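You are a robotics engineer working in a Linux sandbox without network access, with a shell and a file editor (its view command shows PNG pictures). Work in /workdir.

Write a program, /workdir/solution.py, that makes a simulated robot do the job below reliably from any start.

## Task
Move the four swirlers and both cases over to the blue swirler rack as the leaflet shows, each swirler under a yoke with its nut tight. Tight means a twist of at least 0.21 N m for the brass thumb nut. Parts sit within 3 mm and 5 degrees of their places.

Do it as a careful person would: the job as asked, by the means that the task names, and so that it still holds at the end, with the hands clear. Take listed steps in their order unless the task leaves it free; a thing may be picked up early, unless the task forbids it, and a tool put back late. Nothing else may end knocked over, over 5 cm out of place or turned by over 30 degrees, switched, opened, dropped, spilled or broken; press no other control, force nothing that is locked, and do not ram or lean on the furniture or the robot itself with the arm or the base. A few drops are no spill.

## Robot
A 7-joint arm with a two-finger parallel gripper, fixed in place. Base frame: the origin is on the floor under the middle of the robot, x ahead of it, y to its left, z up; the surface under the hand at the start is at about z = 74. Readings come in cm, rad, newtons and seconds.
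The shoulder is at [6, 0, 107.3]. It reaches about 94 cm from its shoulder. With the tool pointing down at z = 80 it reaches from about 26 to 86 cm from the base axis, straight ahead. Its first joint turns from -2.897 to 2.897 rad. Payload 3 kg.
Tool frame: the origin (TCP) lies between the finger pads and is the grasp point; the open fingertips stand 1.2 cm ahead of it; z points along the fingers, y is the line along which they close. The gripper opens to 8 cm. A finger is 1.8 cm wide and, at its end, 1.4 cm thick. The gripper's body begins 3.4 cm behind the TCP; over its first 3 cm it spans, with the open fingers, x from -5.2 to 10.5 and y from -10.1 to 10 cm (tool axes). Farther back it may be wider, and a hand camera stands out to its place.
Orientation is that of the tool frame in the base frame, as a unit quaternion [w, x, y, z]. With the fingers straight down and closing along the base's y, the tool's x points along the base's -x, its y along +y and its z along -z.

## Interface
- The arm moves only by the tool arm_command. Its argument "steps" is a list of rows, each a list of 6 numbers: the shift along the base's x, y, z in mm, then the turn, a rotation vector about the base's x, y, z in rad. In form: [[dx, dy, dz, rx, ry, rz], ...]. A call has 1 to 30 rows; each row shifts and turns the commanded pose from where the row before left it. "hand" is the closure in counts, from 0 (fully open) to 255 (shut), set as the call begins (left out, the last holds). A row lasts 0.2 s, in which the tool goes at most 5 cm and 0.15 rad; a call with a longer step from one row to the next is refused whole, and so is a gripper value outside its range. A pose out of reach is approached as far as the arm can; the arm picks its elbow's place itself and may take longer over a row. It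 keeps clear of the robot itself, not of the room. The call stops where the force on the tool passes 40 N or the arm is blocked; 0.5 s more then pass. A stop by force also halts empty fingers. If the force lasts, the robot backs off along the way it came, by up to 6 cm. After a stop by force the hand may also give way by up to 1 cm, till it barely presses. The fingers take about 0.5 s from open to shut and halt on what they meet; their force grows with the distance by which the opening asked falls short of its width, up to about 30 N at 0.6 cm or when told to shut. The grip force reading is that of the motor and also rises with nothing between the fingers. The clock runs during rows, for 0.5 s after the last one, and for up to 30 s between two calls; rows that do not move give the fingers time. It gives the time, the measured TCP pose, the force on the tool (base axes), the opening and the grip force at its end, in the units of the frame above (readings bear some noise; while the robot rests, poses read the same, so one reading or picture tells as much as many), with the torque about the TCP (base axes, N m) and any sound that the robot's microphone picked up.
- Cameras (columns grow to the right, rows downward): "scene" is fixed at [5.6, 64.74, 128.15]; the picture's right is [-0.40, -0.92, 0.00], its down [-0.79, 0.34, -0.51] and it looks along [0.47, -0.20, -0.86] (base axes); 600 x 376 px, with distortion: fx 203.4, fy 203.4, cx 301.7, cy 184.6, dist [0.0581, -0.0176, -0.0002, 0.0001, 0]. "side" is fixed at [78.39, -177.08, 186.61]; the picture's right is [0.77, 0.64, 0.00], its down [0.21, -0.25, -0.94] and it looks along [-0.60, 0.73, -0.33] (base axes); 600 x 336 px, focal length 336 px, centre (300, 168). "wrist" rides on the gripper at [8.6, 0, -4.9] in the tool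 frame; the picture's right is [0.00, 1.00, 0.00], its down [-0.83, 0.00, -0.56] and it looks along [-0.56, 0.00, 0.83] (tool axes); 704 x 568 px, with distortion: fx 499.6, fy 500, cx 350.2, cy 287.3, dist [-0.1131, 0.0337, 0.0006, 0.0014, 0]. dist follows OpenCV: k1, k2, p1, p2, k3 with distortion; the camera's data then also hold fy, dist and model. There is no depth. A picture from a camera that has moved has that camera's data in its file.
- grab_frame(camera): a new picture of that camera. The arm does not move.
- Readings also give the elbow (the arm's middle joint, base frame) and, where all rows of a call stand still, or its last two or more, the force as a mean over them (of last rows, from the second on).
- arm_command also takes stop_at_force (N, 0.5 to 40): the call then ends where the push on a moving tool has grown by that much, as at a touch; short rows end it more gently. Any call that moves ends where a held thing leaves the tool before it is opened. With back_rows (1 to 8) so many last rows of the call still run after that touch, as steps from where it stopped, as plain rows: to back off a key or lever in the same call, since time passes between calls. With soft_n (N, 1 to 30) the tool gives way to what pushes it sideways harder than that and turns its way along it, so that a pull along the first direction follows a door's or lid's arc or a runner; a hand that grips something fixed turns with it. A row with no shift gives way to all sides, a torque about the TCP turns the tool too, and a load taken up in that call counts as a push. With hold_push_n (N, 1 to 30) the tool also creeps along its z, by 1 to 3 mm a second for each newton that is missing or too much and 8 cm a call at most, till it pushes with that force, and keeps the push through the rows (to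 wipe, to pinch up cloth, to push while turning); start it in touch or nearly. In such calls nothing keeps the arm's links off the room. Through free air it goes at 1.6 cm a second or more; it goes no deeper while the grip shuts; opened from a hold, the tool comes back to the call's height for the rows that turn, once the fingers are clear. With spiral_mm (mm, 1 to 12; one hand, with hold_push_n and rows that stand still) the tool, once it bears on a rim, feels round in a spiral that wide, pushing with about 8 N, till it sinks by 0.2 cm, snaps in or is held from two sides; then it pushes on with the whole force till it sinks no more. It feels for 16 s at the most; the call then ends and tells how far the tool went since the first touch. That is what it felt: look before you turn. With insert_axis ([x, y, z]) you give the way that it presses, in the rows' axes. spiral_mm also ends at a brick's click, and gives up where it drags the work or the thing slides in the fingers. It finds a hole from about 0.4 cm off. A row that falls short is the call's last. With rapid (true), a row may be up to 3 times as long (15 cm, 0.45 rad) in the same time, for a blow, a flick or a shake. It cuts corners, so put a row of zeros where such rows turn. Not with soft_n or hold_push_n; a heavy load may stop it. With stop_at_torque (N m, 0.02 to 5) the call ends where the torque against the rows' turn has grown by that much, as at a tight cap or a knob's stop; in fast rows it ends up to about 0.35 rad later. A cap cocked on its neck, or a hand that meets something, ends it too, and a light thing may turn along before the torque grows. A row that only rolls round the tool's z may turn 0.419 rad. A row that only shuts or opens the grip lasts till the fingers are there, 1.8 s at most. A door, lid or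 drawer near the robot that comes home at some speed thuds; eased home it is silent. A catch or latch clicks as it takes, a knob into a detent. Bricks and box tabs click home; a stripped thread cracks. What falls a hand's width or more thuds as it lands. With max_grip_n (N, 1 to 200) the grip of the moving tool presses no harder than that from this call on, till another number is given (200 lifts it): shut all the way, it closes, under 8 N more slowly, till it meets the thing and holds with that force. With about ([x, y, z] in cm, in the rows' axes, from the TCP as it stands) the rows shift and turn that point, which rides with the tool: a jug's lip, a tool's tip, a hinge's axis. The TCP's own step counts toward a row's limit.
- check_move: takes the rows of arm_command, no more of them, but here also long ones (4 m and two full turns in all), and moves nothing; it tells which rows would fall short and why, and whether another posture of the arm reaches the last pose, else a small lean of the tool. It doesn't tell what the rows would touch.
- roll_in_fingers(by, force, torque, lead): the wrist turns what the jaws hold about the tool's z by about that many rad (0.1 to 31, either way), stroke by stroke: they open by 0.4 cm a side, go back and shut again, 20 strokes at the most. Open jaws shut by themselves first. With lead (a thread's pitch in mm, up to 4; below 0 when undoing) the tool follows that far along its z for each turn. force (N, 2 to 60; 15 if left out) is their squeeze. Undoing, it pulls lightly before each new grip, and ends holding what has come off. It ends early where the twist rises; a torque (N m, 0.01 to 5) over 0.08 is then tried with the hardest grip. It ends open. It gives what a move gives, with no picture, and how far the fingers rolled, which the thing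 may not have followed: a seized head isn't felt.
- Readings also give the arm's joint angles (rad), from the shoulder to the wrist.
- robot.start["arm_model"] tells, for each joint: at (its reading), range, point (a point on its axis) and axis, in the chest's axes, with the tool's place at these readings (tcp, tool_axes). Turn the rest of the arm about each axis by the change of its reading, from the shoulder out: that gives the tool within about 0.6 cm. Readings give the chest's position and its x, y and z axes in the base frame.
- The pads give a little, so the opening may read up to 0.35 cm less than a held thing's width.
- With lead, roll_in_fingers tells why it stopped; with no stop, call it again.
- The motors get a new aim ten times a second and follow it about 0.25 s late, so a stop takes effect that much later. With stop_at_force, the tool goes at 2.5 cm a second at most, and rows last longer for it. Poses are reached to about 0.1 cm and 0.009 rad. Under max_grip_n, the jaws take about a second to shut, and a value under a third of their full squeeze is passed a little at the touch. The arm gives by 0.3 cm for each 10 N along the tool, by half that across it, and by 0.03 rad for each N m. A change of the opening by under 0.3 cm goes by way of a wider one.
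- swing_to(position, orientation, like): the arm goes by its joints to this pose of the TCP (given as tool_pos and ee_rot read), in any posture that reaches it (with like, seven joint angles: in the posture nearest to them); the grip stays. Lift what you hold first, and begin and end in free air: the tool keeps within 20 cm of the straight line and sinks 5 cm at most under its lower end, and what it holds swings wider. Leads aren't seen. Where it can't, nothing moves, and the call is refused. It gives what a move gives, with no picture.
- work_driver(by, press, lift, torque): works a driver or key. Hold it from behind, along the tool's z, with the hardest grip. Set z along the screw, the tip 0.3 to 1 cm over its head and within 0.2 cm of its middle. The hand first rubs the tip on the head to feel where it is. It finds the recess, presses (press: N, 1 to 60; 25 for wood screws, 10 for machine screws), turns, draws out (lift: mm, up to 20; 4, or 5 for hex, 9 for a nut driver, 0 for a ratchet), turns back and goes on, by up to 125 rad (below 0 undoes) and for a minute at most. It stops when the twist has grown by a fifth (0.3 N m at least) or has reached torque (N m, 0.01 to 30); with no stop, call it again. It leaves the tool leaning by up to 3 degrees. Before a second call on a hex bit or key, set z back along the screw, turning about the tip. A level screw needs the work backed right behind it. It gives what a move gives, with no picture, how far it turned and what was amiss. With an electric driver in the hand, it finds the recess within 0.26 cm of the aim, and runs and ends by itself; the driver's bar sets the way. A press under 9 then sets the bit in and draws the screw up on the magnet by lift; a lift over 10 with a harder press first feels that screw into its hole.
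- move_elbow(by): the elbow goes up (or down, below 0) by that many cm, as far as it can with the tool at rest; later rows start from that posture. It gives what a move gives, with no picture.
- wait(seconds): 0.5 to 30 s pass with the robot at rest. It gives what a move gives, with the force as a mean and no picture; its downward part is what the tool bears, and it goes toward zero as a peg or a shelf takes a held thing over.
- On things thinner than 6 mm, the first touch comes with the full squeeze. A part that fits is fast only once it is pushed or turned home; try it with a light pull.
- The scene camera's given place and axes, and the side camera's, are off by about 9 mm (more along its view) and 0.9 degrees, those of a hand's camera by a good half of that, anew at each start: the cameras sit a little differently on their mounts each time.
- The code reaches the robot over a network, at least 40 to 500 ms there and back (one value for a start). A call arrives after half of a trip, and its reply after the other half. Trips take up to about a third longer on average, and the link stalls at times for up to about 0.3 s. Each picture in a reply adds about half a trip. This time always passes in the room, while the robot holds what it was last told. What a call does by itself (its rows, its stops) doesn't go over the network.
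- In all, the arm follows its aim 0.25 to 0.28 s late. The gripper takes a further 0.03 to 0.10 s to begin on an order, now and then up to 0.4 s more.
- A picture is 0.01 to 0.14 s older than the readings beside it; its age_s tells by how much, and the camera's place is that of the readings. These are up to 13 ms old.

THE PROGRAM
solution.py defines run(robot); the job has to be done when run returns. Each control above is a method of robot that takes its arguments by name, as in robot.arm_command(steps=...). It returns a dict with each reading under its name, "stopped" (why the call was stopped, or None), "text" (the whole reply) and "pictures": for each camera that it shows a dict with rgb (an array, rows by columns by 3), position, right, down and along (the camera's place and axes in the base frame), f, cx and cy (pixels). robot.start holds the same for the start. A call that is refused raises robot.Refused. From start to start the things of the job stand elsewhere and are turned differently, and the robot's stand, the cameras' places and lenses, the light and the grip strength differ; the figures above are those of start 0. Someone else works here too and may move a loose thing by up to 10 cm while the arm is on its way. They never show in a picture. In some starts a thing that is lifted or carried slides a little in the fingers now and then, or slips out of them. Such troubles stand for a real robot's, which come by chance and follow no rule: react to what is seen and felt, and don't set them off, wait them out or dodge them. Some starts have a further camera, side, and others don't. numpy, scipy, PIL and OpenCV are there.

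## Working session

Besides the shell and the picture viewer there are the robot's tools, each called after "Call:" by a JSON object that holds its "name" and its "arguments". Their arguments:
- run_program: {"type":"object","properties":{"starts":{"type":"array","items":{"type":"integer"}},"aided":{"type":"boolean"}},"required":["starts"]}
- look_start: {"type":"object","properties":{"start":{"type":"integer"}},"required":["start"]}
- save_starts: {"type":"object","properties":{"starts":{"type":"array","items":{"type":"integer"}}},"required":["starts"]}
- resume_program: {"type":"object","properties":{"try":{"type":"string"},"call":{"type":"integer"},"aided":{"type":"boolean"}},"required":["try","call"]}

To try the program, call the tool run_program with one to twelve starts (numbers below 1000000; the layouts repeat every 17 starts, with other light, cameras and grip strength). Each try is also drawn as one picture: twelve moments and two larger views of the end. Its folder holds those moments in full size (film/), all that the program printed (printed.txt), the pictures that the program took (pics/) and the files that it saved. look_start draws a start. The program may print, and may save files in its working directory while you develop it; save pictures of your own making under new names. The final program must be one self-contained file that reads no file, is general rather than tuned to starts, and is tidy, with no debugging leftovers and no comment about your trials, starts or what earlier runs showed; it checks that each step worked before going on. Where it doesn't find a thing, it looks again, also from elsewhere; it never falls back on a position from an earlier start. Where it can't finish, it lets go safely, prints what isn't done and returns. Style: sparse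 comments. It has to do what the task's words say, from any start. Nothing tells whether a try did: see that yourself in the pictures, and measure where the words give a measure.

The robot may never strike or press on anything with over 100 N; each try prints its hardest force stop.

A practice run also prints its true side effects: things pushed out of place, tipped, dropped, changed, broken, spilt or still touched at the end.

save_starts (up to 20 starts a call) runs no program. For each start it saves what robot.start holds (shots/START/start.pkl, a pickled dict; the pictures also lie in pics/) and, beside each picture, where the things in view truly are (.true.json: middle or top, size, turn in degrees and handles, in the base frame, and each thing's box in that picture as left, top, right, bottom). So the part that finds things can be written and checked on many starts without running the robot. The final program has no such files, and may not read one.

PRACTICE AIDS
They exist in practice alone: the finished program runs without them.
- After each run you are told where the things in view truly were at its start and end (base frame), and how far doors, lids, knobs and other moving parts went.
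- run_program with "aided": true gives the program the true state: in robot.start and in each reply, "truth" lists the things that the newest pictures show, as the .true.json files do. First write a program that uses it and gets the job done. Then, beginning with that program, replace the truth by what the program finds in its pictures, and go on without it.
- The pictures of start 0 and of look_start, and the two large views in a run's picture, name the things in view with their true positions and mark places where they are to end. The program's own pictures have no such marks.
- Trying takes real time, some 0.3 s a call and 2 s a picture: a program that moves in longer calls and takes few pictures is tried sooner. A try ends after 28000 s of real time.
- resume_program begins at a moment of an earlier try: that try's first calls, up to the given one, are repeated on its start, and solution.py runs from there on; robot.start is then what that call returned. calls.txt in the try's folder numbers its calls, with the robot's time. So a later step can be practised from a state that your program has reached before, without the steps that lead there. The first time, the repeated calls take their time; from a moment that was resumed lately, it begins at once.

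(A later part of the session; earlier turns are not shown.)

View /workdir/tmp/a.png

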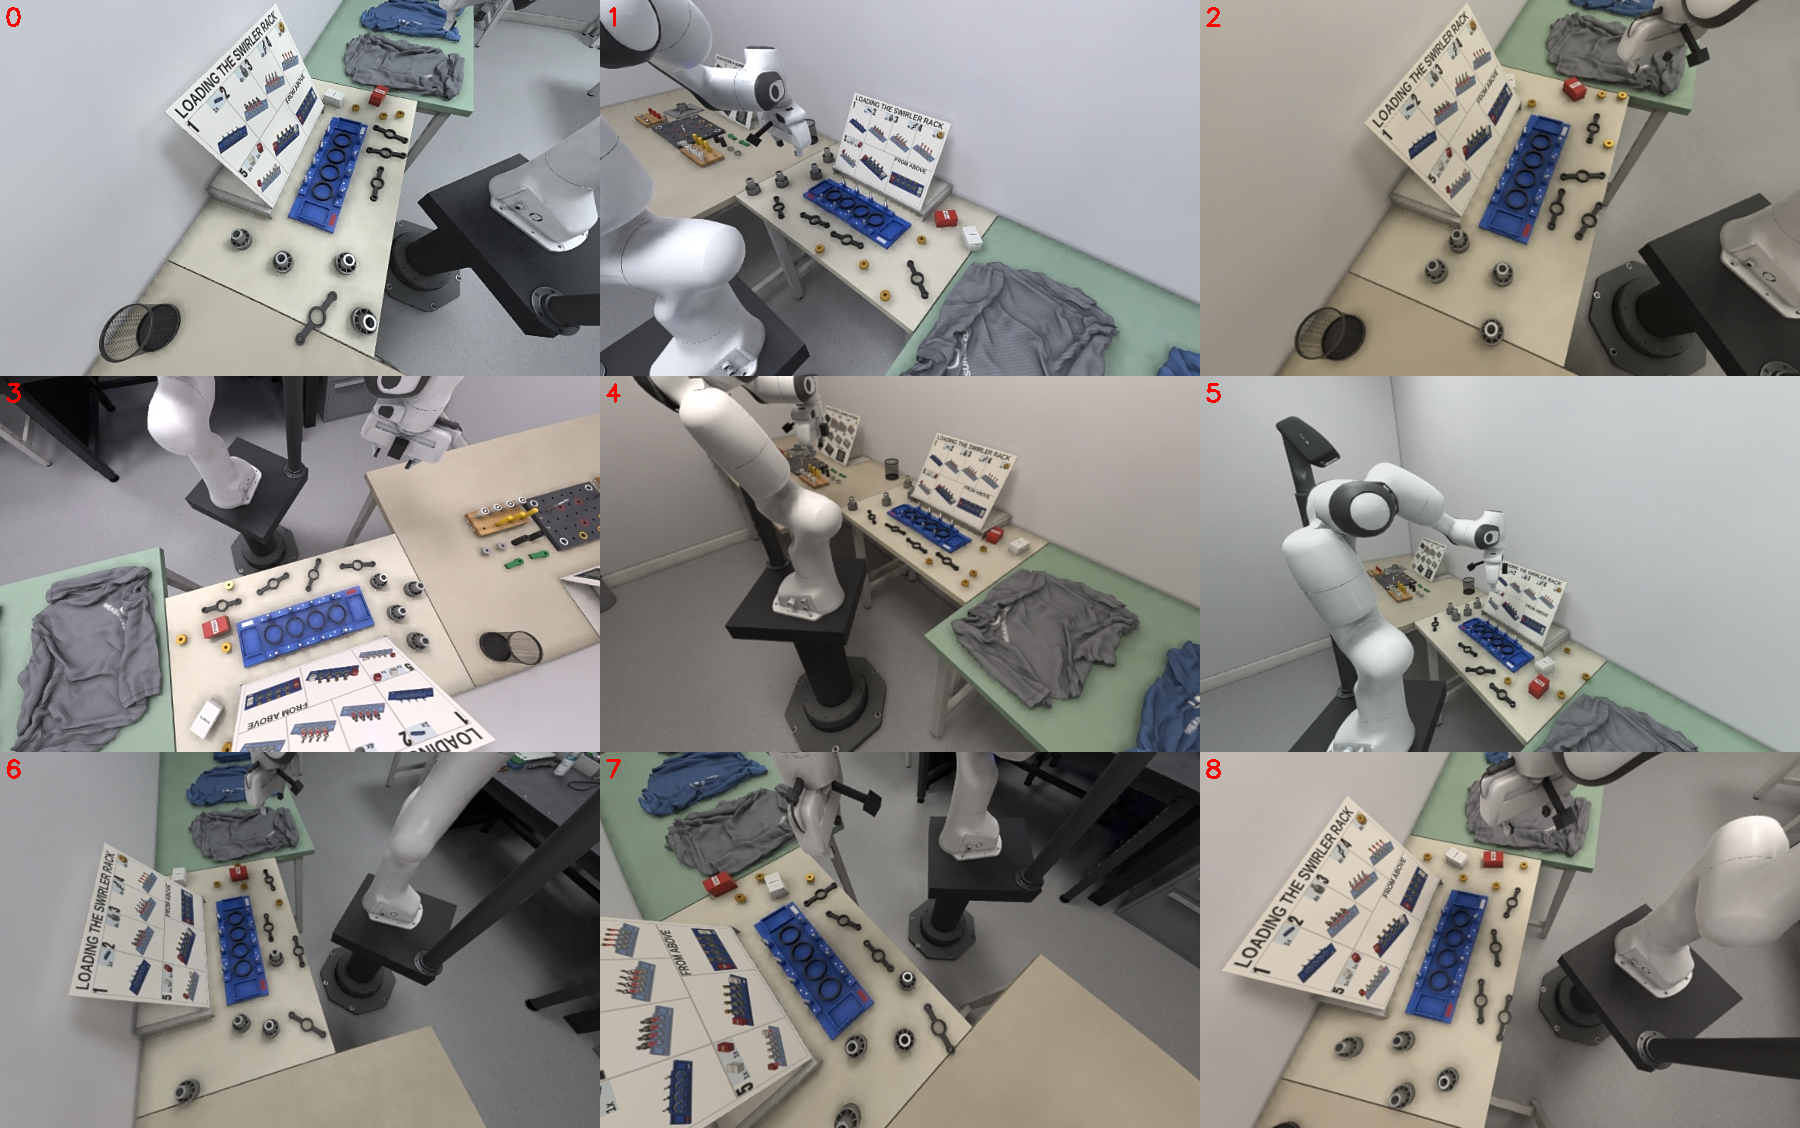

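View /workdir/tmp/b.png

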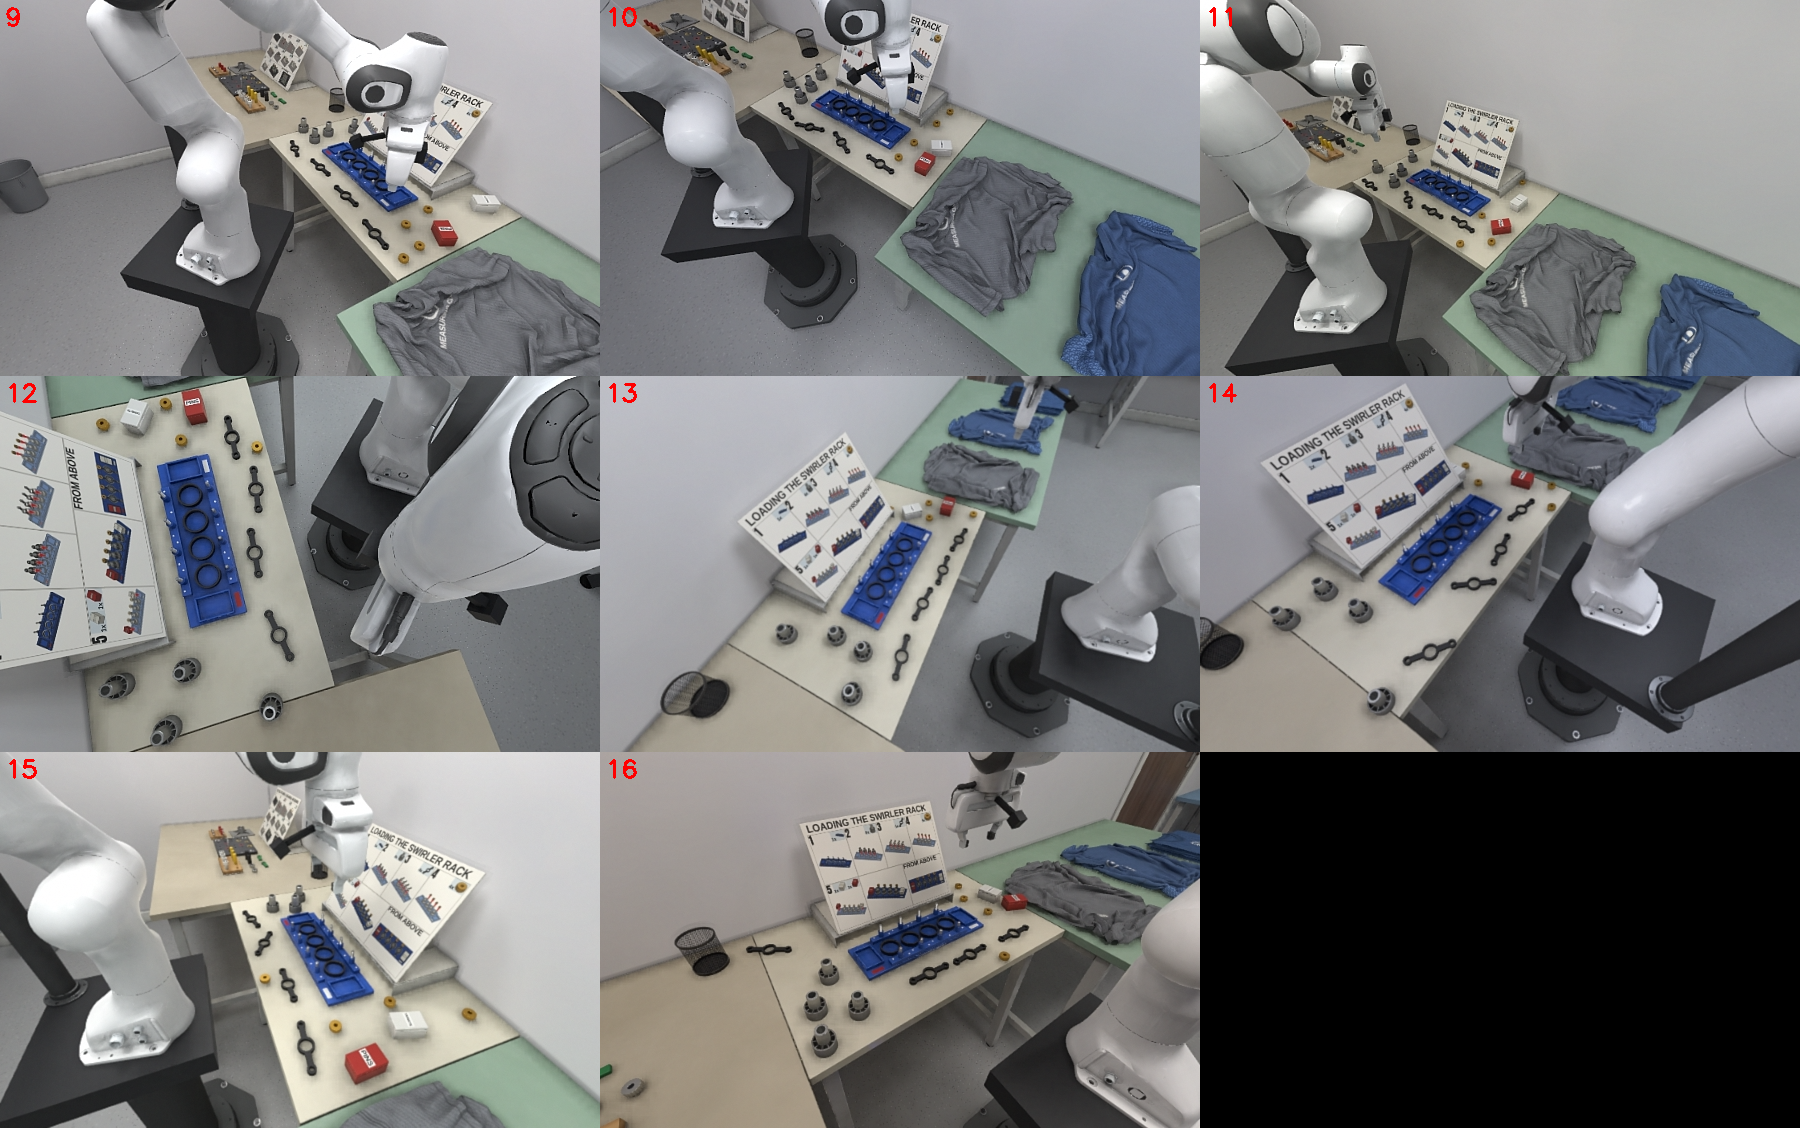

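View /workdir/tmp/c.png

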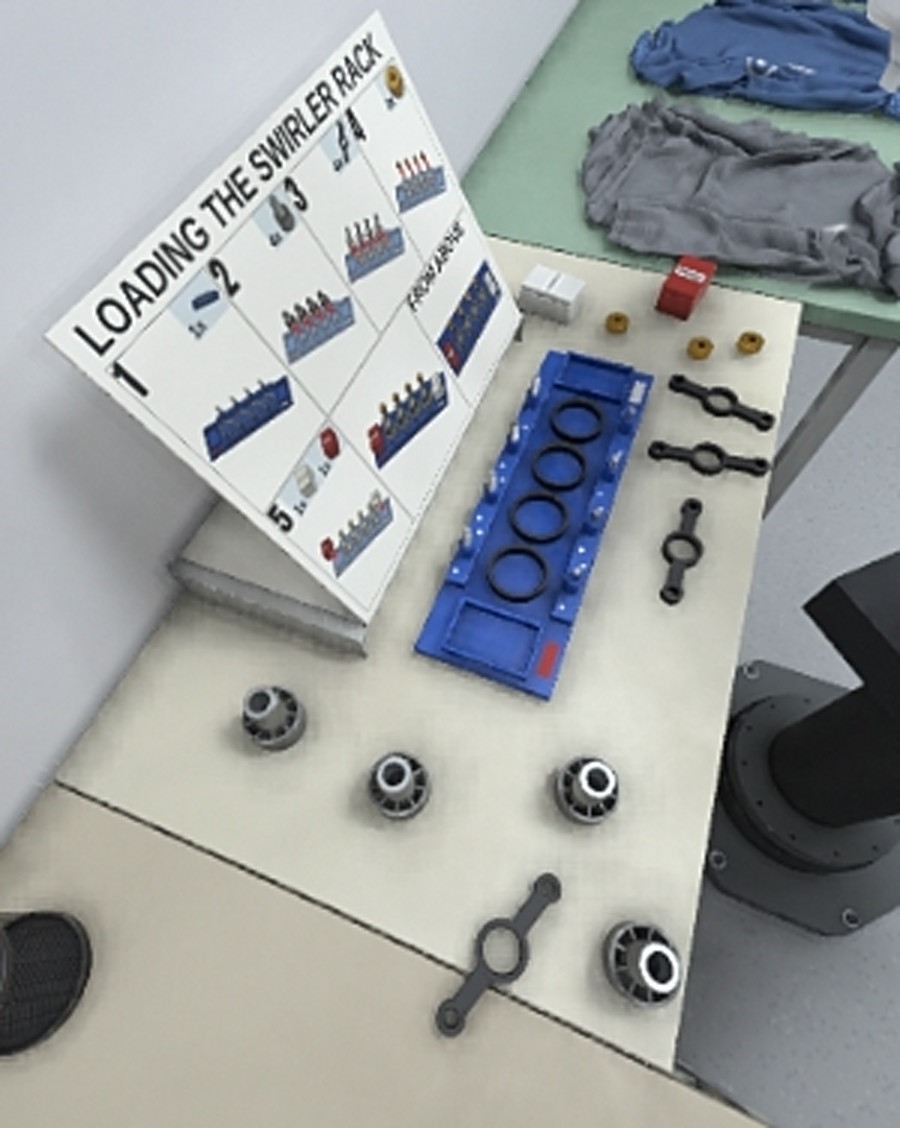

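```bash
cd /workdir; python3 -c "
import pickle, json, numpy as np
for i in range(17):
    s=pickle.load(open(f'shots/{i}/start.pkl','rb'))
    print('==',i,s['tool_pos'],s['ee_rot'],s['joint angles'],s['chest position'], s['chest axes'],list(s['pictures']))
    p=s['pictures']['scene']; print('   scene',p['position'],p['f'], 'wrist f', s['pictures']['wrist']['f'], s['pictures']['wrist']['dist'])
    th={}
    for c in ['scene','wrist','side']:
        try: t=json.load(open(f'shots/{i}/pics/000_{c}.true.json'))
        except: continue
        for x in t['things']:
            th[(x['name'],tuple(x.get('centre',x.get('top',[0]))))]=x
    names=sorted(set(k[0] for k in th))
    for n in names:
        print('  ',n,[(k[1],th[k].get('yaw'),round(np.hypot(k[1][0]-6,k[1][1]))) for k in th if k[0]==n])
"
```

```text
== 0 [44.51, 5.09, 102.53] [0.0, 0.0, 1.0, 0.0] [0.126, -0.431, 0.005, 2.639, 0.003, 0.934, 0.129] [0.01, -0.02, 107.32] [[1.0, 0.0, 0.0], [0.0, 1.0, 0.0], [0.0, 0.0, 1.0]] ['scene', 'wrist', 'side']
   scene [  5.6   64.74 128.15] 203.4 wrist f 499.6 [-0.1131  0.0337  0.0006  0.0014  0.    ]
   brass thumb nut [((74.0, 40.1, 74.8), 40.0, 79), ((47.2, 15.6, 74.8), -101.0, 44), ((55.2, 22.1, 74.8), -78.0, 54), ((45.5, 9.7, 74.8), 103.0, 41)]
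   grey t-shirt [((69.9, -8.9, 75.1), None, 65)]
   neck yoke [((2.0, 63.6, 74.5), 23.0, 64), ((24.7, 32.9, 74.5), 45.0, 38), ((33.2, 24.0, 74.5), 143.0, 36), ((39.5, 18.0, 74.5), 120.0, 38)]
   pin case [((56.4, 11.8, 75.9), -146.0, 52)]
   small swirler [((15.0, 66.4, 77.1), -44.0, 67), ((-2.4, 55.1, 77.1), -164.0, 56), ((24.3, 74.1, 77.1), 8.0, 76), ((8.7, 53.0, 77.1), 69.0, 53)]
   target case [((62.3, 27.6, 75.9), -54.0, 63)]
== 1 [45.93, 26.09, 98.3] [0.0, 0.0, 1.0, 0.0] [0.578, -0.089, 0.0, 2.423, 0.0, 0.81, 0.578] [0.02, 0.01, 107.3] [[1.0, 0.0004, 0.0], [-0.0004, 1.0, 0.0], [0.0, 0.0, 1.0]] ['scene', 'wrist', 'side']
   scene [  5.79 -49.39 144.45] 288.6 wrist f 499.6 [-0.1131  0.0337  0.0006  0.0014  0.    ]
   blue swirler rack [((54.8, 9.8, 77.4), -90.0, 50)]
   brass thumb nut [((35.8, 5.4, 74.8), -110.0, 30), ((57.7, -17.0, 74.8), 151.0, 54), ((39.8, -9.2, 74.8), -82.0, 35), ((36.2, -20.3, 74.8), -136.0, 36)]
   leaflet [((74.7, 9.8, 91.3), -90.0, 69)]
   neck yoke [((39.5, 32.1, 74.5), 155.0, 46), ((43.1, 16.9, 74.5), 9.0, 41), ((43.6, 2.0, 74.5), 10.0, 38), ((45.8, -23.8, 74.5), -32.0, 46)]
   pin case [((69.8, -18.6, 75.9), 44.0, 66)]
   small swirler [((48.4, 42.7, 77.1), 78.0, 60), ((59.8, 36.4, 77.1), -132.0, 65), ((71.1, 41.9, 77.1), -163.0, 77), ((39.1, 47.0, 77.1), -66.0, 57)]
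   target case [((67.2, -29.4, 75.9), 136.0, 68)]
== 2 [47.71, 8.8, 99.16] [0.0, 0.0, 1.0, 0.0] [0.194, -0.253, 0.014, 2.573, 0.005, 0.822, 0.204] [-0.01, -0.01, 107.29] [[1.0, 0.0, 0.0], [0.0, 1.0, 0.0], [0.0, 0.0, 1.0]] ['scene', 'wrist', 'side']
   scene [  5.64  64.72 144.23] 293.7 wrist f 499.6 [-0.1131  0.0337  0.0006  0.0014  0.    ]
   blue swirler rack [((46.0, 38.6, 77.4), -45.0, 56)]
   brass thumb nut [((69.4, 26.1, 74.8), -46.0, 69), ((63.6, 3.6, 74.8), 154.0, 58), ((45.1, 13.3, 74.8), 135.0, 41), ((60.3, -2.0, 74.8), 1.0, 54)]
   neck yoke [((26.6, 31.3, 74.5), -151.0, 37), ((32.8, 37.1, 74.5), -133.0, 46), ((38.7, 25.7, 74.5), -22.0, 42), ((52.7, 13.5, 74.5), 46.0, 49)]
   pin case [((68.7, 11.1, 75.9), -86.0, 64)]
   small swirler [((22.7, 56.8, 77.1), -157.0, 59), ((13.1, 63.3, 77.1), 77.0, 64), ((33.9, 63.2, 77.1), 73.0, 69), ((29.3, 70.2, 77.1), 170.0, 74)]
   target case [((79.7, 30.1, 75.9), -108.0, 80)]
== 3 [-12.27, 49.93, 99.16] [0.0, 0.0, 1.0, 0.001] [1.979, 0.049, -0.058, 2.229, 0.003, 0.862, 1.918] [-0.0, -0.01, 107.3] [[1.0, 0.0, 0.0], [0.0, 1.0, 0.0], [0.0, 0.0, 1.0]] ['scene', 'wrist', 'side']
   scene [ 39.62  49.8  144.1 ] 213.3 wrist f 499.6 [-0.1131  0.0337  0.0006  0.0014  0.    ]
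   brass thumb nut [((56.6, 18.5, 74.8), 68.0, 54), ((52.3, 31.5, 74.8), 12.0, 56), ((36.4, 21.3, 74.8), -179.0, 37), ((71.6, 45.8, 74.8), 44.0, 80)]
   neck yoke [((9.6, 56.0, 74.5), 33.0, 56), ((19.9, 44.2, 74.5), 98.0, 46), ((29.1, 33.7, 74.5), 62.0, 41), ((43.0, 22.9, 74.5), 43.0, 44)]
   pin case [((48.8, 25.9, 75.9), -130.0, 50)]
   small swirler [((12.0, 64.2, 77.1), -50.0, 64), ((18.9, 72.6, 77.1), 91.0, 74), ((23.9, 80.7, 77.1), 62.0, 83), ((9.1, 74.9, 77.1), 9.0, 75)]
   target case [((68.2, 37.4, 75.9), -91.0, 73)]
   white target post [((-26.9, 86.0, 77.4), -45.0, 92)]
== 4 [-2.39, 42.51, 108.72] [0.0, 0.0, 1.0, 0.0] [1.073, -0.449, 0.632, 2.4, 0.286, 1.129, 1.531] [0.01, 0.0, 107.29] [[1.0, 0.0, 0.0], [0.0, 1.0, 0.0], [0.0, 0.0, 1.0]] ['scene', 'wrist', 'side']
   scene [ 39.92 -64.01 144.45] 287.2 wrist f 499.6 [-0.1131  0.0337  0.0006  0.0014  0.    ]
   brass thumb nut [((40.7, 20.8, 74.8), 127.0, 40), ((53.2, 9.8, 74.8), 118.0, 48), ((61.8, 30.0, 74.8), -159.0, 63), ((56.4, 15.1, 74.8), 19.0, 53)]
   neck yoke [((13.4, 52.3, 74.5), 23.0, 53), ((25.4, 42.8, 74.5), 52.0, 47), ((35.4, 31.1, 74.5), 44.0, 43), ((47.4, 22.1, 74.5), 39.0, 47)]
   pin case [((67.3, 38.2, 75.9), 145.0, 72)]
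   small swirler [((27.8, 86.0, 77.1), 95.0, 89), ((2.6, 60.2, 77.1), -19.0, 60), ((30.8, 73.6, 77.1), 69.0, 78), ((18.6, 65.5, 77.1), 86.0, 67)]
   target case [((75.2, 31.2, 75.9), -51.0, 76)]
== 5 [33.21, 37.77, 107.81] [0.0, 0.0, 1.0, 0.0] [0.941, -0.25, 0.005, 2.328, 0.002, 1.063, 0.946] [0.01, 0.02, 107.29] [[1.0, 0.0, 0.0], [0.0, 1.0, 0.0], [0.0, 0.0, 1.0]] ['scene', 'wrist', 'side']
   scene [ 39.92 -48.78 144.85] 232.9 wrist f 499.6 [-0.1131  0.0337  0.0006  0.0014  0.    ]
   blue swirler rack [((31.8, 45.7, 77.4), -45.0, 52)]
   brass thumb nut [((69.6, 26.5, 74.8), -55.0, 69), ((58.5, 17.7, 74.8), -126.0, 55), ((65.7, 41.1, 74.8), -108.0, 72), ((39.6, 22.3, 74.8), 131.0, 40)]
   leaflet [((45.9, 59.7, 91.3), -45.0, 72)]
   neck yoke [((0.1, 58.0, 74.5), -164.0, 58), ((21.1, 39.1, 74.5), 52.0, 42), ((28.6, 27.2, 74.5), 88.0, 35), ((37.8, 16.7, 74.5), -132.0, 36)]
   pin case [((51.0, 19.7, 75.9), -41.0, 49)]
   small swirler [((19.5, 78.2, 77.1), -107.0, 79), ((5.1, 70.4, 77.1), -14.0, 70), ((9.9, 63.8, 77.1), -115.0, 64), ((15.2, 69.4, 77.1), -139.0, 70)]
   target case [((54.3, 29.8, 75.9), -56.0, 57)]
== 6 [49.71, 4.69, 103.03] [0.0, 0.0, 1.0, 0.0] [0.086, -0.274, 0.021, 2.482, 0.007, 0.934, 0.101] [-0.01, -0.01, 107.29] [[1.0, 0.0, 0.0], [0.0, 1.0, 0.0], [0.0, 0.0, 1.0]] ['scene', 'wrist', 'side']
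   scene [  5.33  64.42 144.21] 230.0 wrist f 499.6 [-0.1131  0.0337  0.0006  0.0014  0.    ]
   brass thumb nut [((57.0, 20.3, 74.8), 21.0, 55), ((66.5, 12.0, 74.8), -113.0, 62), ((67.1, 24.8, 74.8), -122.0, 66), ((40.2, 20.0, 74.8), -169.0, 40)]
   grey t-shirt [((77.0, -8.9, 75.1), None, 72)]
   neck yoke [((9.0, 53.9, 74.5), -91.0, 54), ((23.2, 34.4, 74.5), -137.0, 38), ((37.6, 31.4, 74.5), 44.0, 45), ((50.7, 11.5, 74.5), 52.0, 46)]
   pin case [((62.3, 16.2, 75.9), -45.0, 59)]
   small swirler [((27.9, 41.0, 77.1), 63.0, 46), ((17.3, 60.0, 77.1), 149.0, 61), ((25.4, 63.1, 77.1), -5.0, 66), ((27.1, 82.0, 77.1), 115.0, 85)]
   target case [((81.7, 29.8, 75.9), 40.0, 81)]
== 7 [39.53, 28.34, 99.14] [0.0, 0.0, 1.0, 0.0] [0.696, -0.213, 0.005, 2.532, 0.002, 0.822, 0.7] [-0.02, 0.0, 107.31] [[1.0, 0.0, 0.0], [0.0, 1.0, 0.0], [0.0, 0.0, 1.0]] ['scene', 'wrist', 'side']
   scene [ 22.03  64.48 128.08] 203.4 wrist f 499.6 [-0.1131  0.0337  0.0006  0.0014  0.    ]
   blue swirler rack [((49.5, 49.2, 77.4), -45.0, 66)]
   brass thumb nut [((81.9, 42.0, 74.8), -132.0, 87), ((56.3, 20.6, 74.8), 111.0, 54), ((76.0, 29.8, 74.8), 164.0, 76), ((72.6, 21.3, 74.8), -95.0, 70)]
   leaflet [((63.5, 63.3, 91.3), -45.0, 86)]
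   neck yoke [((14.1, 64.0, 74.5), -149.0, 65), ((30.9, 46.4, 74.5), 46.0, 53), ((42.8, 35.6, 74.5), 67.0, 51), ((51.7, 26.4, 74.5), 136.0, 53)]
   pin case [((83.0, 25.7, 75.9), 131.0, 81)]
   small swirler [((33.2, 82.0, 77.1), 0.0, 86), ((33.5, 68.9, 77.1), -158.0, 74), ((22.3, 53.3, 77.1), 46.0, 56), ((22.4, 67.0, 77.1), -29.0, 69)]
   target case [((65.6, 25.0, 75.9), -148.0, 65)]
== 8 [38.19, 23.03, 107.68] [0.0, 0.0, 1.0, 0.0] [0.618, -0.469, 0.003, 2.532, 0.002, 1.08, 0.62] [-0.0, 0.01, 107.31] [[1.0, 0.0, 0.0], [0.0, 1.0, 0.0], [0.0, 0.0, 1.0]] ['scene', 'wrist', 'side']
   scene [  5.44  49.73 144.08] 237.5 wrist f 499.6 [-0.1131  0.0337  0.0006  0.0014  0.    ]
   blue swirler rack [((35.4, 49.2, 77.4), -45.0, 57)]
   brass thumb nut [((71.3, 40.3, 74.8), 163.0, 77), ((56.7, 33.7, 74.8), 143.0, 61), ((47.8, 25.7, 74.8), -10.0, 49), ((50.0, 12.8, 74.8), 101.0, 46)]
   neck yoke [((10.1, 45.8, 74.5), -136.0, 46), ((17.3, 49.2, 74.5), 60.0, 50), ((28.8, 37.4, 74.5), -115.0, 44), ((39.7, 24.3, 74.5), 36.0, 42)]
   pin case [((57.2, 21.0, 75.9), -32.0, 55)]
   small swirler [((19.0, 70.8, 77.1), -81.0, 72), ((8.1, 75.4, 77.1), -7.0, 75), ((5.3, 65.0, 77.1), -159.0, 65), ((24.8, 82.5, 77.1), -106.0, 85)]
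   target case [((64.5, 31.8, 75.9), -65.0, 67)]
== 9 [43.15, 13.15, 101.41] [0.0, 0.0, 1.0, 0.0] [0.305, -0.396, 0.035, 2.641, 0.017, 0.897, 0.328] [0.0, -0.0, 107.29] [[1.0, 0.0, 0.0], [0.0, 1.0, 0.0], [0.0, 0.0, 1.0]] ['scene', 'wrist', 'side']
   scene [ 39.72 -49.03 144.52] 311.4 wrist f 499.6 [-0.1131  0.0337  0.0006  0.0014  0.    ]
   brass thumb nut [((50.6, 12.2, 74.8), -4.0, 46), ((50.8, 25.6, 74.8), -40.0, 52), ((57.3, 34.6, 74.8), 101.0, 62), ((54.7, 18.0, 74.8), 31.0, 52)]
   grey t-shirt [((69.9, -1.8, 75.1), None, 64)]
   neck yoke [((5.0, 58.3, 74.5), 29.0, 58), ((18.5, 48.2, 74.5), 49.0, 50), ((30.9, 34.3, 74.5), -132.0, 42), ((42.2, 19.5, 74.5), 40.0, 41)]
   pin case [((61.1, 24.2, 75.9), -162.0, 60)]
   small swirler [((15.7, 74.5, 77.1), 58.0, 75), ((4.1, 74.7, 77.1), 92.0, 75), ((26.1, 80.6, 77.1), -23.0, 83), ((11.4, 67.1, 77.1), 41.0, 67)]
   target case [((74.2, 41.7, 75.9), 103.0, 80)]
== 10 [46.41, 9.49, 100.98] [0.0, 0.0, 1.0, 0.0] [0.229, -0.319, 0.002, 2.585, 0.0, 0.876, 0.23] [-0.02, 0.01, 107.29] [[1.0, 0.0, 0.0], [0.0, 1.0, 0.0], [0.0, 0.0, 1.0]] ['scene', 'wrist', 'side']
   scene [ 40.11 -49.24 144.28] 264.6 wrist f 499.6 [-0.1131  0.0337  0.0006  0.0014  0.    ]
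   blue swirler rack [((35.4, 35.1, 77.4), -45.0, 46)]
   brass thumb nut [((47.8, 11.5, 74.8), -41.0, 43), ((54.3, 17.7, 74.8), -16.0, 51), ((71.5, 32.4, 74.8), 71.0, 73), ((64.7, 26.4, 74.8), 165.0, 64)]
   leaflet [((49.4, 49.1, 91.3), -45.0, 66)]
   neck yoke [((6.6, 43.3, 74.5), 29.0, 43), ((16.3, 32.4, 74.5), 64.0, 34), ((28.1, 22.5, 74.5), -157.0, 32), ((41.1, 9.9, 74.5), 42.0, 36)]
   pin case [((56.1, 6.5, 75.9), -40.0, 51)]
   small swirler [((12.2, 49.8, 77.1), -54.0, 50), ((16.0, 57.2, 77.1), 76.0, 58), ((20.1, 65.7, 77.1), -166.0, 67), ((6.7, 61.9, 77.1), -66.0, 62)]
   target case [((63.1, 12.8, 75.9), -100.0, 59)]
== 11 [7.87, 47.96, 104.25] [0.0, 0.0, 1.0, 0.0] [1.143, -0.182, 0.377, 2.339, 0.08, 0.972, 1.47] [0.01, -0.01, 107.3] [[1.0, 0.0, 0.0], [0.0, 1.0, 0.0], [0.0, 0.0, 1.0]] ['scene', 'wrist', 'side']
   scene [ 40.14 -48.95 144.58] 265.4 wrist f 499.6 [-0.1131  0.0337  0.0006  0.0014  0.    ]
   blue swirler rack [((28.3, 49.2, 77.4), -45.0, 54)]
   brass thumb nut [((34.3, 16.1, 74.8), 103.0, 33), ((42.9, 29.7, 74.8), -145.0, 47), ((63.2, 50.3, 74.8), 61.0, 76), ((45.2, 15.5, 74.8), -35.0, 42)]
   leaflet [((42.3, 63.3, 91.3), -45.0, 73)]
   neck yoke [((-6.7, 58.8, 74.5), 40.0, 60), ((12.4, 45.0, 74.5), -163.0, 45), ((23.2, 35.5, 74.5), 44.0, 39), ((35.2, 26.5, 74.5), 41.0, 39)]
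   pin case [((49.4, 21.6, 75.9), 93.0, 48)]
   small swirler [((4.7, 57.2, 77.1), -147.0, 57), ((-5.8, 71.0, 77.1), -95.0, 72), ((9.9, 79.7, 77.1), 126.0, 80), ((6.6, 66.2, 77.1), 28.0, 66)]
   target case [((58.5, 34.4, 75.9), -47.0, 63)]
== 12 [-2.77, 37.55, 104.39] [0.0, 0.0, 1.0, 0.0] [1.241, -0.541, 0.536, 2.609, 0.312, 1.031, 1.548] [0.01, -0.02, 107.31] [[1.0, 0.0, 0.0], [0.0, 1.0, 0.0], [0.0, 0.0, 1.0]] ['scene', 'wrist', 'side']
   scene [  5.12  49.79 143.99] 295.5 wrist f 499.6 [-0.1131  0.0337  0.0006  0.0014  0.    ]
   brass thumb nut [((53.2, 23.2, 74.8), -44.0, 53), ((35.7, 15.3, 74.8), 60.0, 33), ((72.4, 29.4, 74.8), 117.0, 73), ((62.4, 16.5, 74.8), -128.0, 59)]
   neck yoke [((7.5, 53.0, 74.5), -123.0, 53), ((22.2, 39.3, 74.5), 41.0, 43), ((30.3, 25.1, 74.5), 37.0, 35), ((43.0, 15.8, 74.5), 43.0, 40)]
   pin case [((54.8, 14.0, 75.9), -137.0, 51)]
   small swirler [((31.4, 77.6, 77.1), 107.0, 82), ((17.9, 79.8, 77.1), 103.0, 81), ((20.9, 68.5, 77.1), -51.0, 70), ((1.6, 66.1, 77.1), -136.0, 66)]
   target case [((65.5, 23.7, 75.9), 13.0, 64)]
== 13 [42.63, -29.16, 108.19] [0.0, -0.001, 1.0, 0.001] [0.201, -0.361, -0.808, 2.304, -0.29, 1.11, -0.443] [0.01, -0.01, 107.31] [[1.0, 0.0004, 0.0], [-0.0004, 1.0, 0.0], [0.0, 0.0, 1.0]] ['scene', 'wrist', 'side']
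   scene [ 40.34  49.33 144.27] 250.0 wrist f 499.6 [-0.1131  0.0337  0.0006  0.0014  0.    ]
   brass thumb nut [((62.4, -17.3, 74.8), -90.0, 59), ((65.8, -25.1, 74.8), 121.0, 65), ((78.0, -14.9, 74.8), -25.0, 74), ((47.7, -26.5, 74.8), 112.0, 49)]
   grey t-shirt [((53.1, -50.7, 75.1), None, 69)]
   neck yoke [((49.4, 33.6, 74.5), 9.0, 55), ((50.4, 16.9, 74.5), -3.0, 48), ((49.2, 2.6, 74.5), 4.0, 43), ((48.7, -12.3, 74.5), -7.0, 44)]
   pin case [((58.0, -25.4, 75.9), 5.0, 58)]
   small swirler [((59.0, 37.2, 77.1), 100.0, 65), ((56.3, 46.8, 77.1), 41.0, 69), ((67.7, 36.8, 77.1), -115.0, 72), ((80.4, 42.3, 77.1), 108.0, 86)]
   target case [((69.6, -16.7, 75.9), 133.0, 66)]
== 14 [38.14, -15.07, 99.06] [0.0, -0.001, 1.0, 0.0] [-0.208, -0.499, -0.244, 2.78, -0.155, 0.853, -0.323] [-0.02, 0.01, 107.27] [[1.0, 0.0004, 0.0], [-0.0004, 1.0, 0.0], [0.0, 0.0, 1.0]] ['scene', 'wrist', 'side']
   scene [  5.4   49.36 144.27] 305.0 wrist f 499.6 [-0.1131  0.0337  0.0006  0.0014  0.    ]
   blue swirler rack [((49.8, 9.8, 77.4), -90.0, 45)]
   brass thumb nut [((57.4, -17.0, 74.8), 96.0, 54), ((66.6, -22.0, 74.8), 159.0, 64), ((30.6, -20.0, 74.8), 111.0, 32), ((35.4, -29.2, 74.8), -136.0, 41)]
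   leaflet [((69.7, 9.8, 91.3), -90.0, 64)]
   neck yoke [((32.2, 37.2, 74.5), 145.0, 46), ((34.7, 16.8, 74.5), 130.0, 33), ((35.1, 3.0, 74.5), -169.0, 29), ((38.4, -14.3, 74.5), -10.0, 35)]
   pin case [((44.9, -25.6, 75.9), -80.0, 47)]
   small swirler [((33.5, 50.5, 77.1), 5.0, 58), ((52.8, 38.9, 77.1), 110.0, 61), ((64.9, 39.5, 77.1), -73.0, 71), ((66.0, 49.6, 77.1), -124.0, 78)]
   target case [((66.8, -15.8, 75.9), 90.0, 63)]
== 15 [44.44, -3.75, 105.33] [0.0, 0.0, 1.0, 0.0] [-0.084, -0.478, -0.012, 2.601, -0.007, 1.018, -0.093] [-0.01, -0.0, 107.29] [[1.0, 0.0, 0.0], [0.0, 1.0, 0.0], [0.0, 0.0, 1.0]] ['scene', 'wrist', 'side']
   scene [ 22.36 -49.04 128.53] 276.6 wrist f 499.6 [-0.1131  0.0337  0.0006  0.0014  0.    ]
   blue swirler rack [((49.8, 9.8, 77.4), -90.0, 45)]
   brass thumb nut [((72.7, -23.8, 74.8), -71.0, 71), ((42.4, -16.6, 74.8), 157.0, 40), ((57.8, -14.8, 74.8), -111.0, 54), ((31.2, 3.4, 74.8), -7.0, 25)]
   leaflet [((69.9, 8.5, 91.3), -90.0, 64)]
   neck yoke [((34.0, 35.0, 74.5), 14.0, 45), ((34.9, 19.6, 74.5), -35.0, 35), ((36.5, -0.1, 74.5), -1.0, 31), ((34.7, -18.4, 74.5), -8.0, 34)]
   pin case [((44.0, -26.7, 75.9), -88.0, 46)]
   small swirler [((43.1, 39.2, 77.1), 14.0, 54), ((50.9, 35.9, 77.1), 92.0, 57), ((55.1, 43.0, 77.1), -20.0, 65)]
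   target case [((56.9, -22.0, 75.9), -107.0, 55)]
== 16 [51.47, -4.07, 102.93] [0.0, 0.0, 1.0, 0.0] [-0.058, -0.222, -0.03, 2.431, -0.009, 0.93, -0.082] [0.02, 0.0, 107.3] [[1.0, 0.0, 0.0], [0.0, 1.0, 0.0], [0.0, 0.0, 1.0]] ['scene', 'wrist', 'side']
   scene [  5.82  49.47 128.43] 274.7 wrist f 499.6 [-0.1131  0.0337  0.0006  0.0014  0.    ]
   blue swirler rack [((54.8, 9.8, 77.4), -90.0, 50)]
   brass thumb nut [((53.2, -17.6, 74.8), 71.0, 50), ((63.8, -16.7, 74.8), -8.0, 60), ((71.6, -21.2, 74.8), 156.0, 69), ((35.5, -5.0, 74.8), 84.0, 30)]
   leaflet [((74.7, 9.8, 91.3), -90.0, 69)]
   neck yoke [((74.4, 48.2, 74.5), 147.0, 84), ((42.1, 15.8, 74.5), -2.0, 39), ((41.6, 1.8, 74.5), 2.0, 36), ((41.1, -16.0, 74.5), -2.0, 39)]
   pin case [((51.4, -28.2, 75.9), 157.0, 53)]
   small swirler [((41.7, 36.4, 77.1), -114.0, 51), ((47.1, 44.5, 77.1), -137.0, 61), ((55.1, 38.2, 77.1), -81.0, 62), ((38.1, 45.8, 77.1), 107.0, 56)]
   target case [((60.0, -25.4, 75.9), -76.0, 60)]
```

Call:
{"name": "look_start", "arguments": {"start": 12}}

```text
t: 0.0
tool_pos: [-2.77, 37.55, 104.39]
ee_rot: [0.0, 0.0, 1.0, 0.0]
contact_force: [0.4, -0.1, -0.1]
moment: [0.0, 0.0, 0.01]
opening: 8.01
gripper_force: 0.0
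joint angles: [1.241, -0.541, 0.536, 2.609, 0.312, 1.031, 1.548]
elbow: [-1.19, -8.25, 138.0]
chest position: [0.01, -0.02, 107.31]
chest axes: [[1.0, 0.0, 0.0], [0.0, 1.0, 0.0], [0.0, 0.0, 1.0]]
pictures: runs/002_start12/pics/000_scene.png, runs/002_start12/pics/000_wrist.png, runs/002_start12/pics/000_side.png
```

View /workdir/runs/002_start12/pics/000_scene.png

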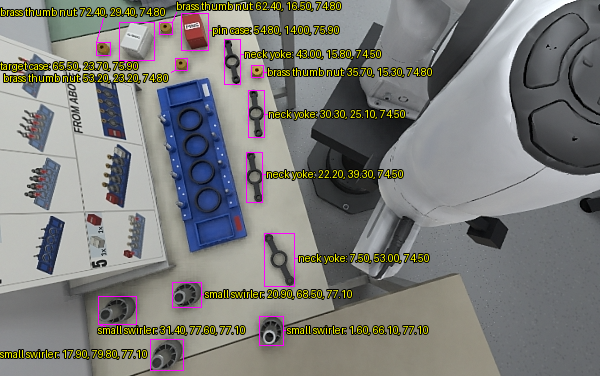

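```bash
cd /workdir; python3 -c "
import json
for i in [1,7,8]:
  for c in ['scene','wrist','side']:
    t=json.load(open(f'shots/{i}/pics/000_{c}.true.json'))
    for x in t['things']:
        if 'rack' in x['name'] or 'leaf' in x['name']: print(i,c,x)
    print([k for k in t])
"
python3 -c "
import cv2, numpy as np
ims=[cv2.imread(f'shots/{i}/pics/000_wrist.png') for i in range(17)]
for i,im in enumerate(ims): cv2.putText(im,str(i),(5,35),0,1.2,(0,0,255),2)
ims=[cv2.resize(im,(352,284),interpolation=cv2.INTER_AREA) for im in ims]+[np.zeros((284,352,3),np.uint8)]*3
cv2.imwrite('tmp/a.png',np.vstack([np.hstack(ims[r*5:r*5+5]) for r in range(4)]))
"
```

```text
1 scene {'name': 'blue swirler rack', 'centre': [54.8, 9.8, 77.4], 'size': [41.0, 12.8, 6.9], 'yaw': -90.0, 'tilt': 0, 'foot_top_z': [74.0, 80.9], 'box': [203, 177, 311, 250]}
1 scene {'name': 'leaflet', 'centre': [74.7, 9.8, 91.3], 'size': [42.0, 19.3, 26.5], 'yaw': -90.0, 'tilt': 0, 'foot_top_z': [78.0, 104.5], 'box': [234, 92, 352, 212]}
['time_s', 'things']
1 wrist {'name': 'blue swirler rack', 'centre': [54.8, 9.8, 77.4], 'size': [41.0, 12.8, 6.9], 'yaw': -90.0, 'tilt': 0, 'foot_top_z': [74.0, 80.9], 'box': [-15, 179, 426, 395]}
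1 wrist {'name': 'leaflet', 'centre': [74.7, 9.8, 91.3], 'size': [42.0, 19.3, 26.5], 'yaw': -90.0, 'tilt': 0, 'foot_top_z': [78.0, 104.5], 'box': [-14, 405, 429, 590]}
['time_s', 'things']
1 side {'name': 'blue swirler rack', 'centre': [54.8, 9.8, 77.4], 'size': [41.0, 12.8, 6.9], 'yaw': -90.0, 'tilt': 0, 'foot_top_z': [74.0, 80.9], 'box': [416, 217, 456, 262]}
1 side {'name': 'leaflet', 'centre': [74.7, 9.8, 91.3], 'size': [42.0, 19.3, 26.5], 'yaw': -90.0, 'tilt': 0, 'foot_top_z': [78.0, 104.5], 'box': [453, 181, 504, 271]}
['time_s', 'things']
7 scene {'name': 'blue swirler rack', 'centre': [49.5, 49.2, 77.4], 'size': [41.0, 12.8, 6.9], 'yaw': -45.0, 'tilt': 0, 'foot_top_z': [74.0, 80.9], 'box': [152, 149, 274, 290]}
7 scene {'name': 'leaflet', 'centre': [63.5, 63.3, 91.3], 'size': [42.0, 19.3, 26.5], 'yaw': -45.0, 'tilt': 0, 'foot_top_z': [78.0, 104.5], 'box': [-14, 163, 214, 383]}
['time_s', 'things']
7 wrist {'name': 'blue swirler rack', 'centre': [49.5, 49.2, 77.4], 'size': [41.0, 12.8, 6.9], 'yaw': -45.0, 'tilt': 0, 'foot_top_z': [74.0, 80.9], 'box': [383, 130, 716, 455]}
7 wrist {'name': 'leaflet', 'centre': [63.5, 63.3, 91.3], 'size': [42.0, 19.3, 26.5], 'yaw': -45.0, 'tilt': 0, 'foot_top_z': [78.0, 104.5], 'box': [502, 389, 718, 588]}
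['time_s', 'things']
7 side {'name': 'blue swirler rack', 'centre': [49.5, 49.2, 77.4], 'size': [41.0, 12.8, 6.9], 'yaw': -45.0, 'tilt': 0, 'foot_top_z': [74.0, 80.9], 'box': [447, 215, 496, 254]}
7 side {'name': 'leaflet', 'centre': [63.5, 63.3, 91.3], 'size': [42.0, 19.3, 26.5], 'yaw': -45.0, 'tilt': 0, 'foot_top_z': [78.0, 104.5], 'box': [473, 177, 546, 251]}
['time_s', 'things']
8 scene {'name': 'blue swirler rack', 'centre': [35.4, 49.2, 77.4], 'size': [41.0, 12.8, 6.9], 'yaw': -45.0, 'tilt': 0, 'foot_top_z': [74.0, 80.9], 'box': [205, 137, 288, 272]}
['time_s', 'things']
8 wrist {'name': 'blue swirler rack', 'centre': [35.4, 49.2, 77.4], 'size': [41.0, 12.8, 6.9], 'yaw': -45.0, 'tilt': 0, 'foot_top_z': [74.0, 80.9], 'box': [430, -15, 719, 286]}
['time_s', 'things']
8 side {'name': 'blue swirler rack', 'centre': [35.4, 49.2, 77.4], 'size': [41.0, 12.8, 6.9], 'yaw': -45.0, 'tilt': 0, 'foot_top_z': [74.0, 80.9], 'box': [442, 228, 492, 258]}
['time_s', 'things']
```

View /workdir/tmp/a.png

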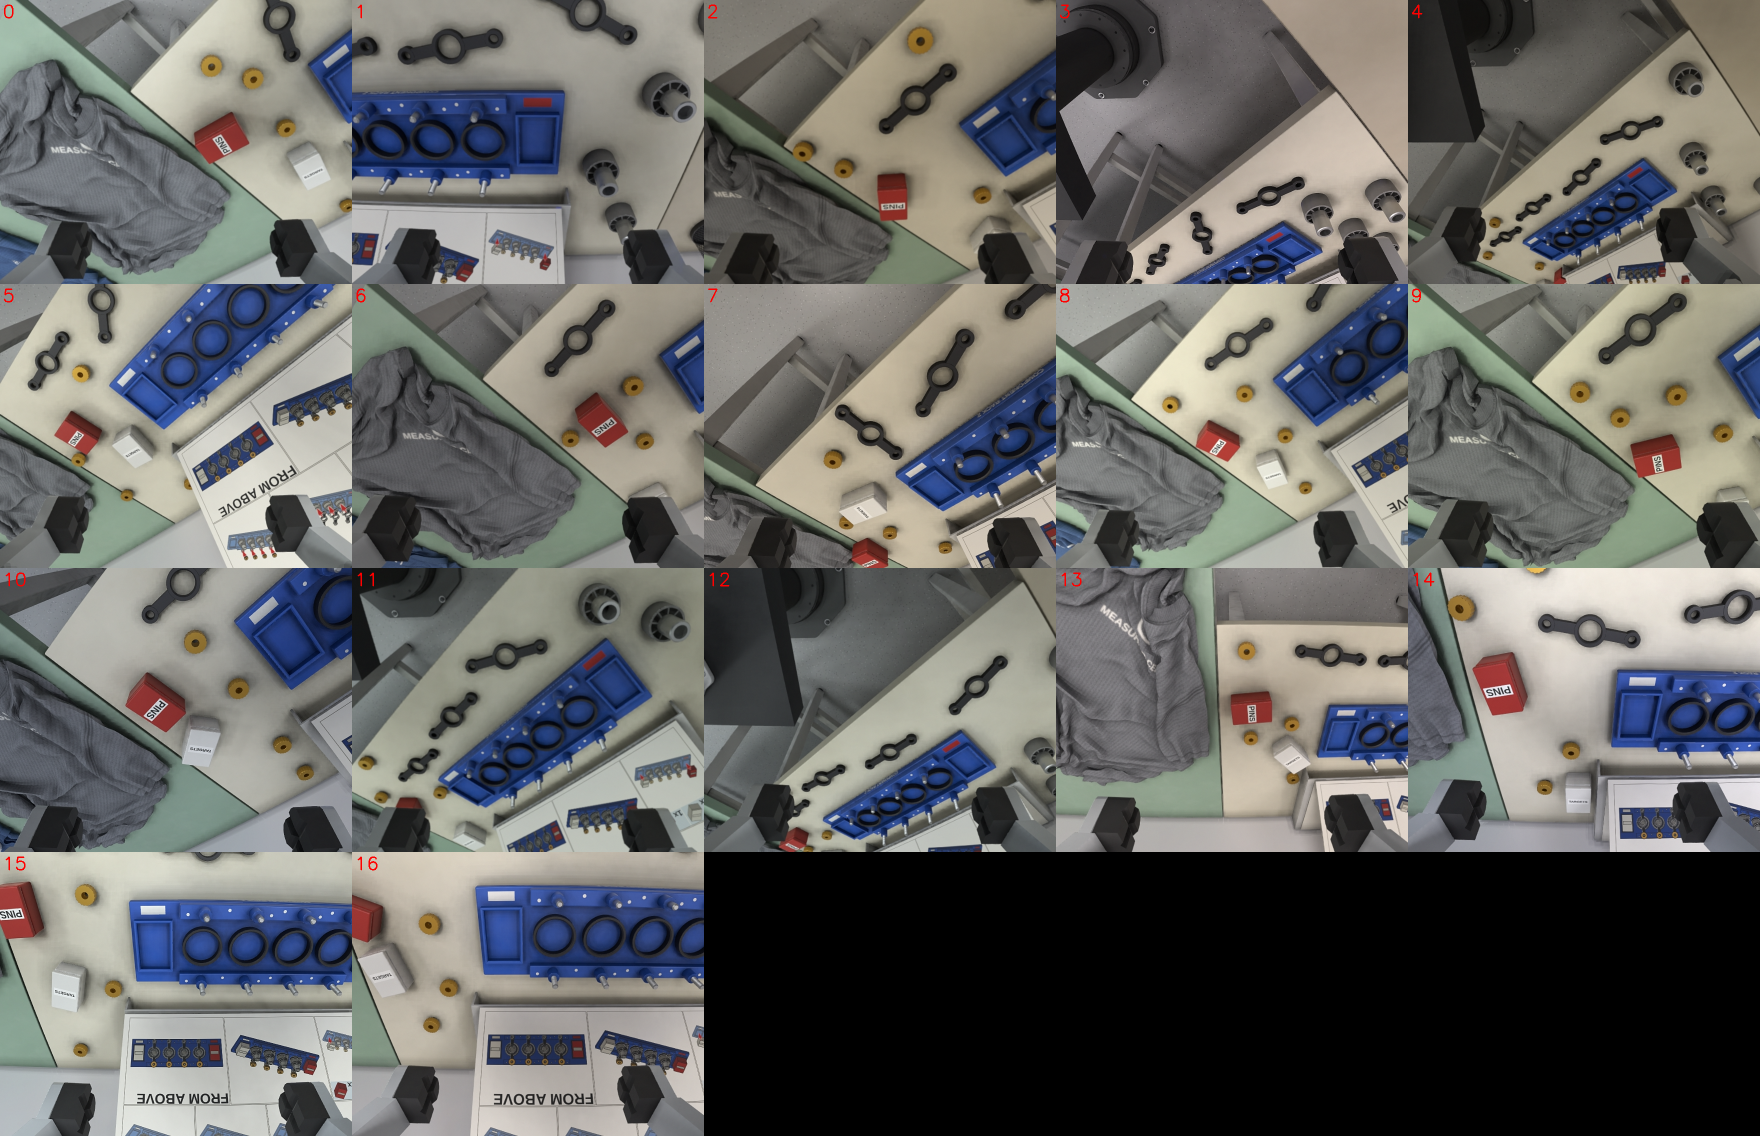

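```bash
cd /workdir; cat > solution.py <<'EOF'
import numpy as np, pickle, time
from scipy.spatial.transform import Rotation as Rot

def quat_R(q): return Rot.from_quat([q[1],q[2],q[3],q[0]]).as_matrix()
DOWN=np.diag([-1.,1,-1])
def Rz(a): return Rot.from_rotvec([0,0,a]).as_matrix()
def Ry(a): return Rot.from_rotvec([0,a,0]).as_matrix()

class A:
    def __init__(s,robot):
        s.r=robot; s.last=robot.start
        s.p=np.array(robot.start['tool_pos']); s.R=quat_R(robot.start['ee_rot']); s.n=0
    def go(s,p,R,**kw):
        p=np.array(p,float)
        d=p-s.p; w=Rot.from_matrix(R@s.R.T).as_rotvec()
        n=int(max(1,np.ceil(np.linalg.norm(d)/4),np.ceil(np.linalg.norm(w)/0.13)))
        rows=[list(d*10/n)+list(w/n)]*n
        t=time.time()
        s.last=s.r.arm_command(steps=rows,**kw)
        s.p=p; s.R=R
        print(time.time()-t, p, s.last['text'], list(s.last.get('pictures',{})), list(s.last))
    def pic(s,name,cam='wrist'):
        f=s.r.grab_frame(camera=cam)
        print(list(f), f['text'])
        pickle.dump(f,open(f'{name}.pkl','wb'))

def run(robot):
    a=A(robot)
    R=Ry(-0.35)@DOWN
    n=np.array([-0.81,0,0.59]); up=np.array([0.59,0,0.81])
    c=np.array([74.7,9.8,91.3])
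    k=0
    for v,us in [(4,[15,5,-5,-15]),(-8,[-14,0,14])]:
        for u in us:
            cam=c+up*(v+1.5)+np.array([0,u,0])+n*17
            a.go(cam-R@np.array([8.6,0,-4.9]),R)
            a.pic(f'leaf{k}'); k+=1
    for y in [22,10,-3]:
        a.go([52,y,90],DOWN); a.pic(f'rack{y}')
    R=Ry(0.55)@DOWN
    for y in [-3,10,22]:
        a.go(np.array([54.8,y,97])-R@np.array([8.6,0,-4.9]),R); a.pic(f'racktop{y}')
    a.go([42.1,15.8,90],DOWN)
    a.go([42.1,15.8,82],DOWN); a.pic('yoke')
    a.go([35.5,-5,84],DOWN);a.go([36.5,-5,80],DOWN); a.pic('nut')
    a.go([41.7,36.4,92],DOWN);a.go([41.7,36.4,85],DOWN); a.pic('sw')
    a.go([41.7,36.4,92],DOWN);a.go([51,-28,90],DOWN);a.go([51,-28,84],DOWN); a.pic('case')
EOF
```

```text
(no output)
```

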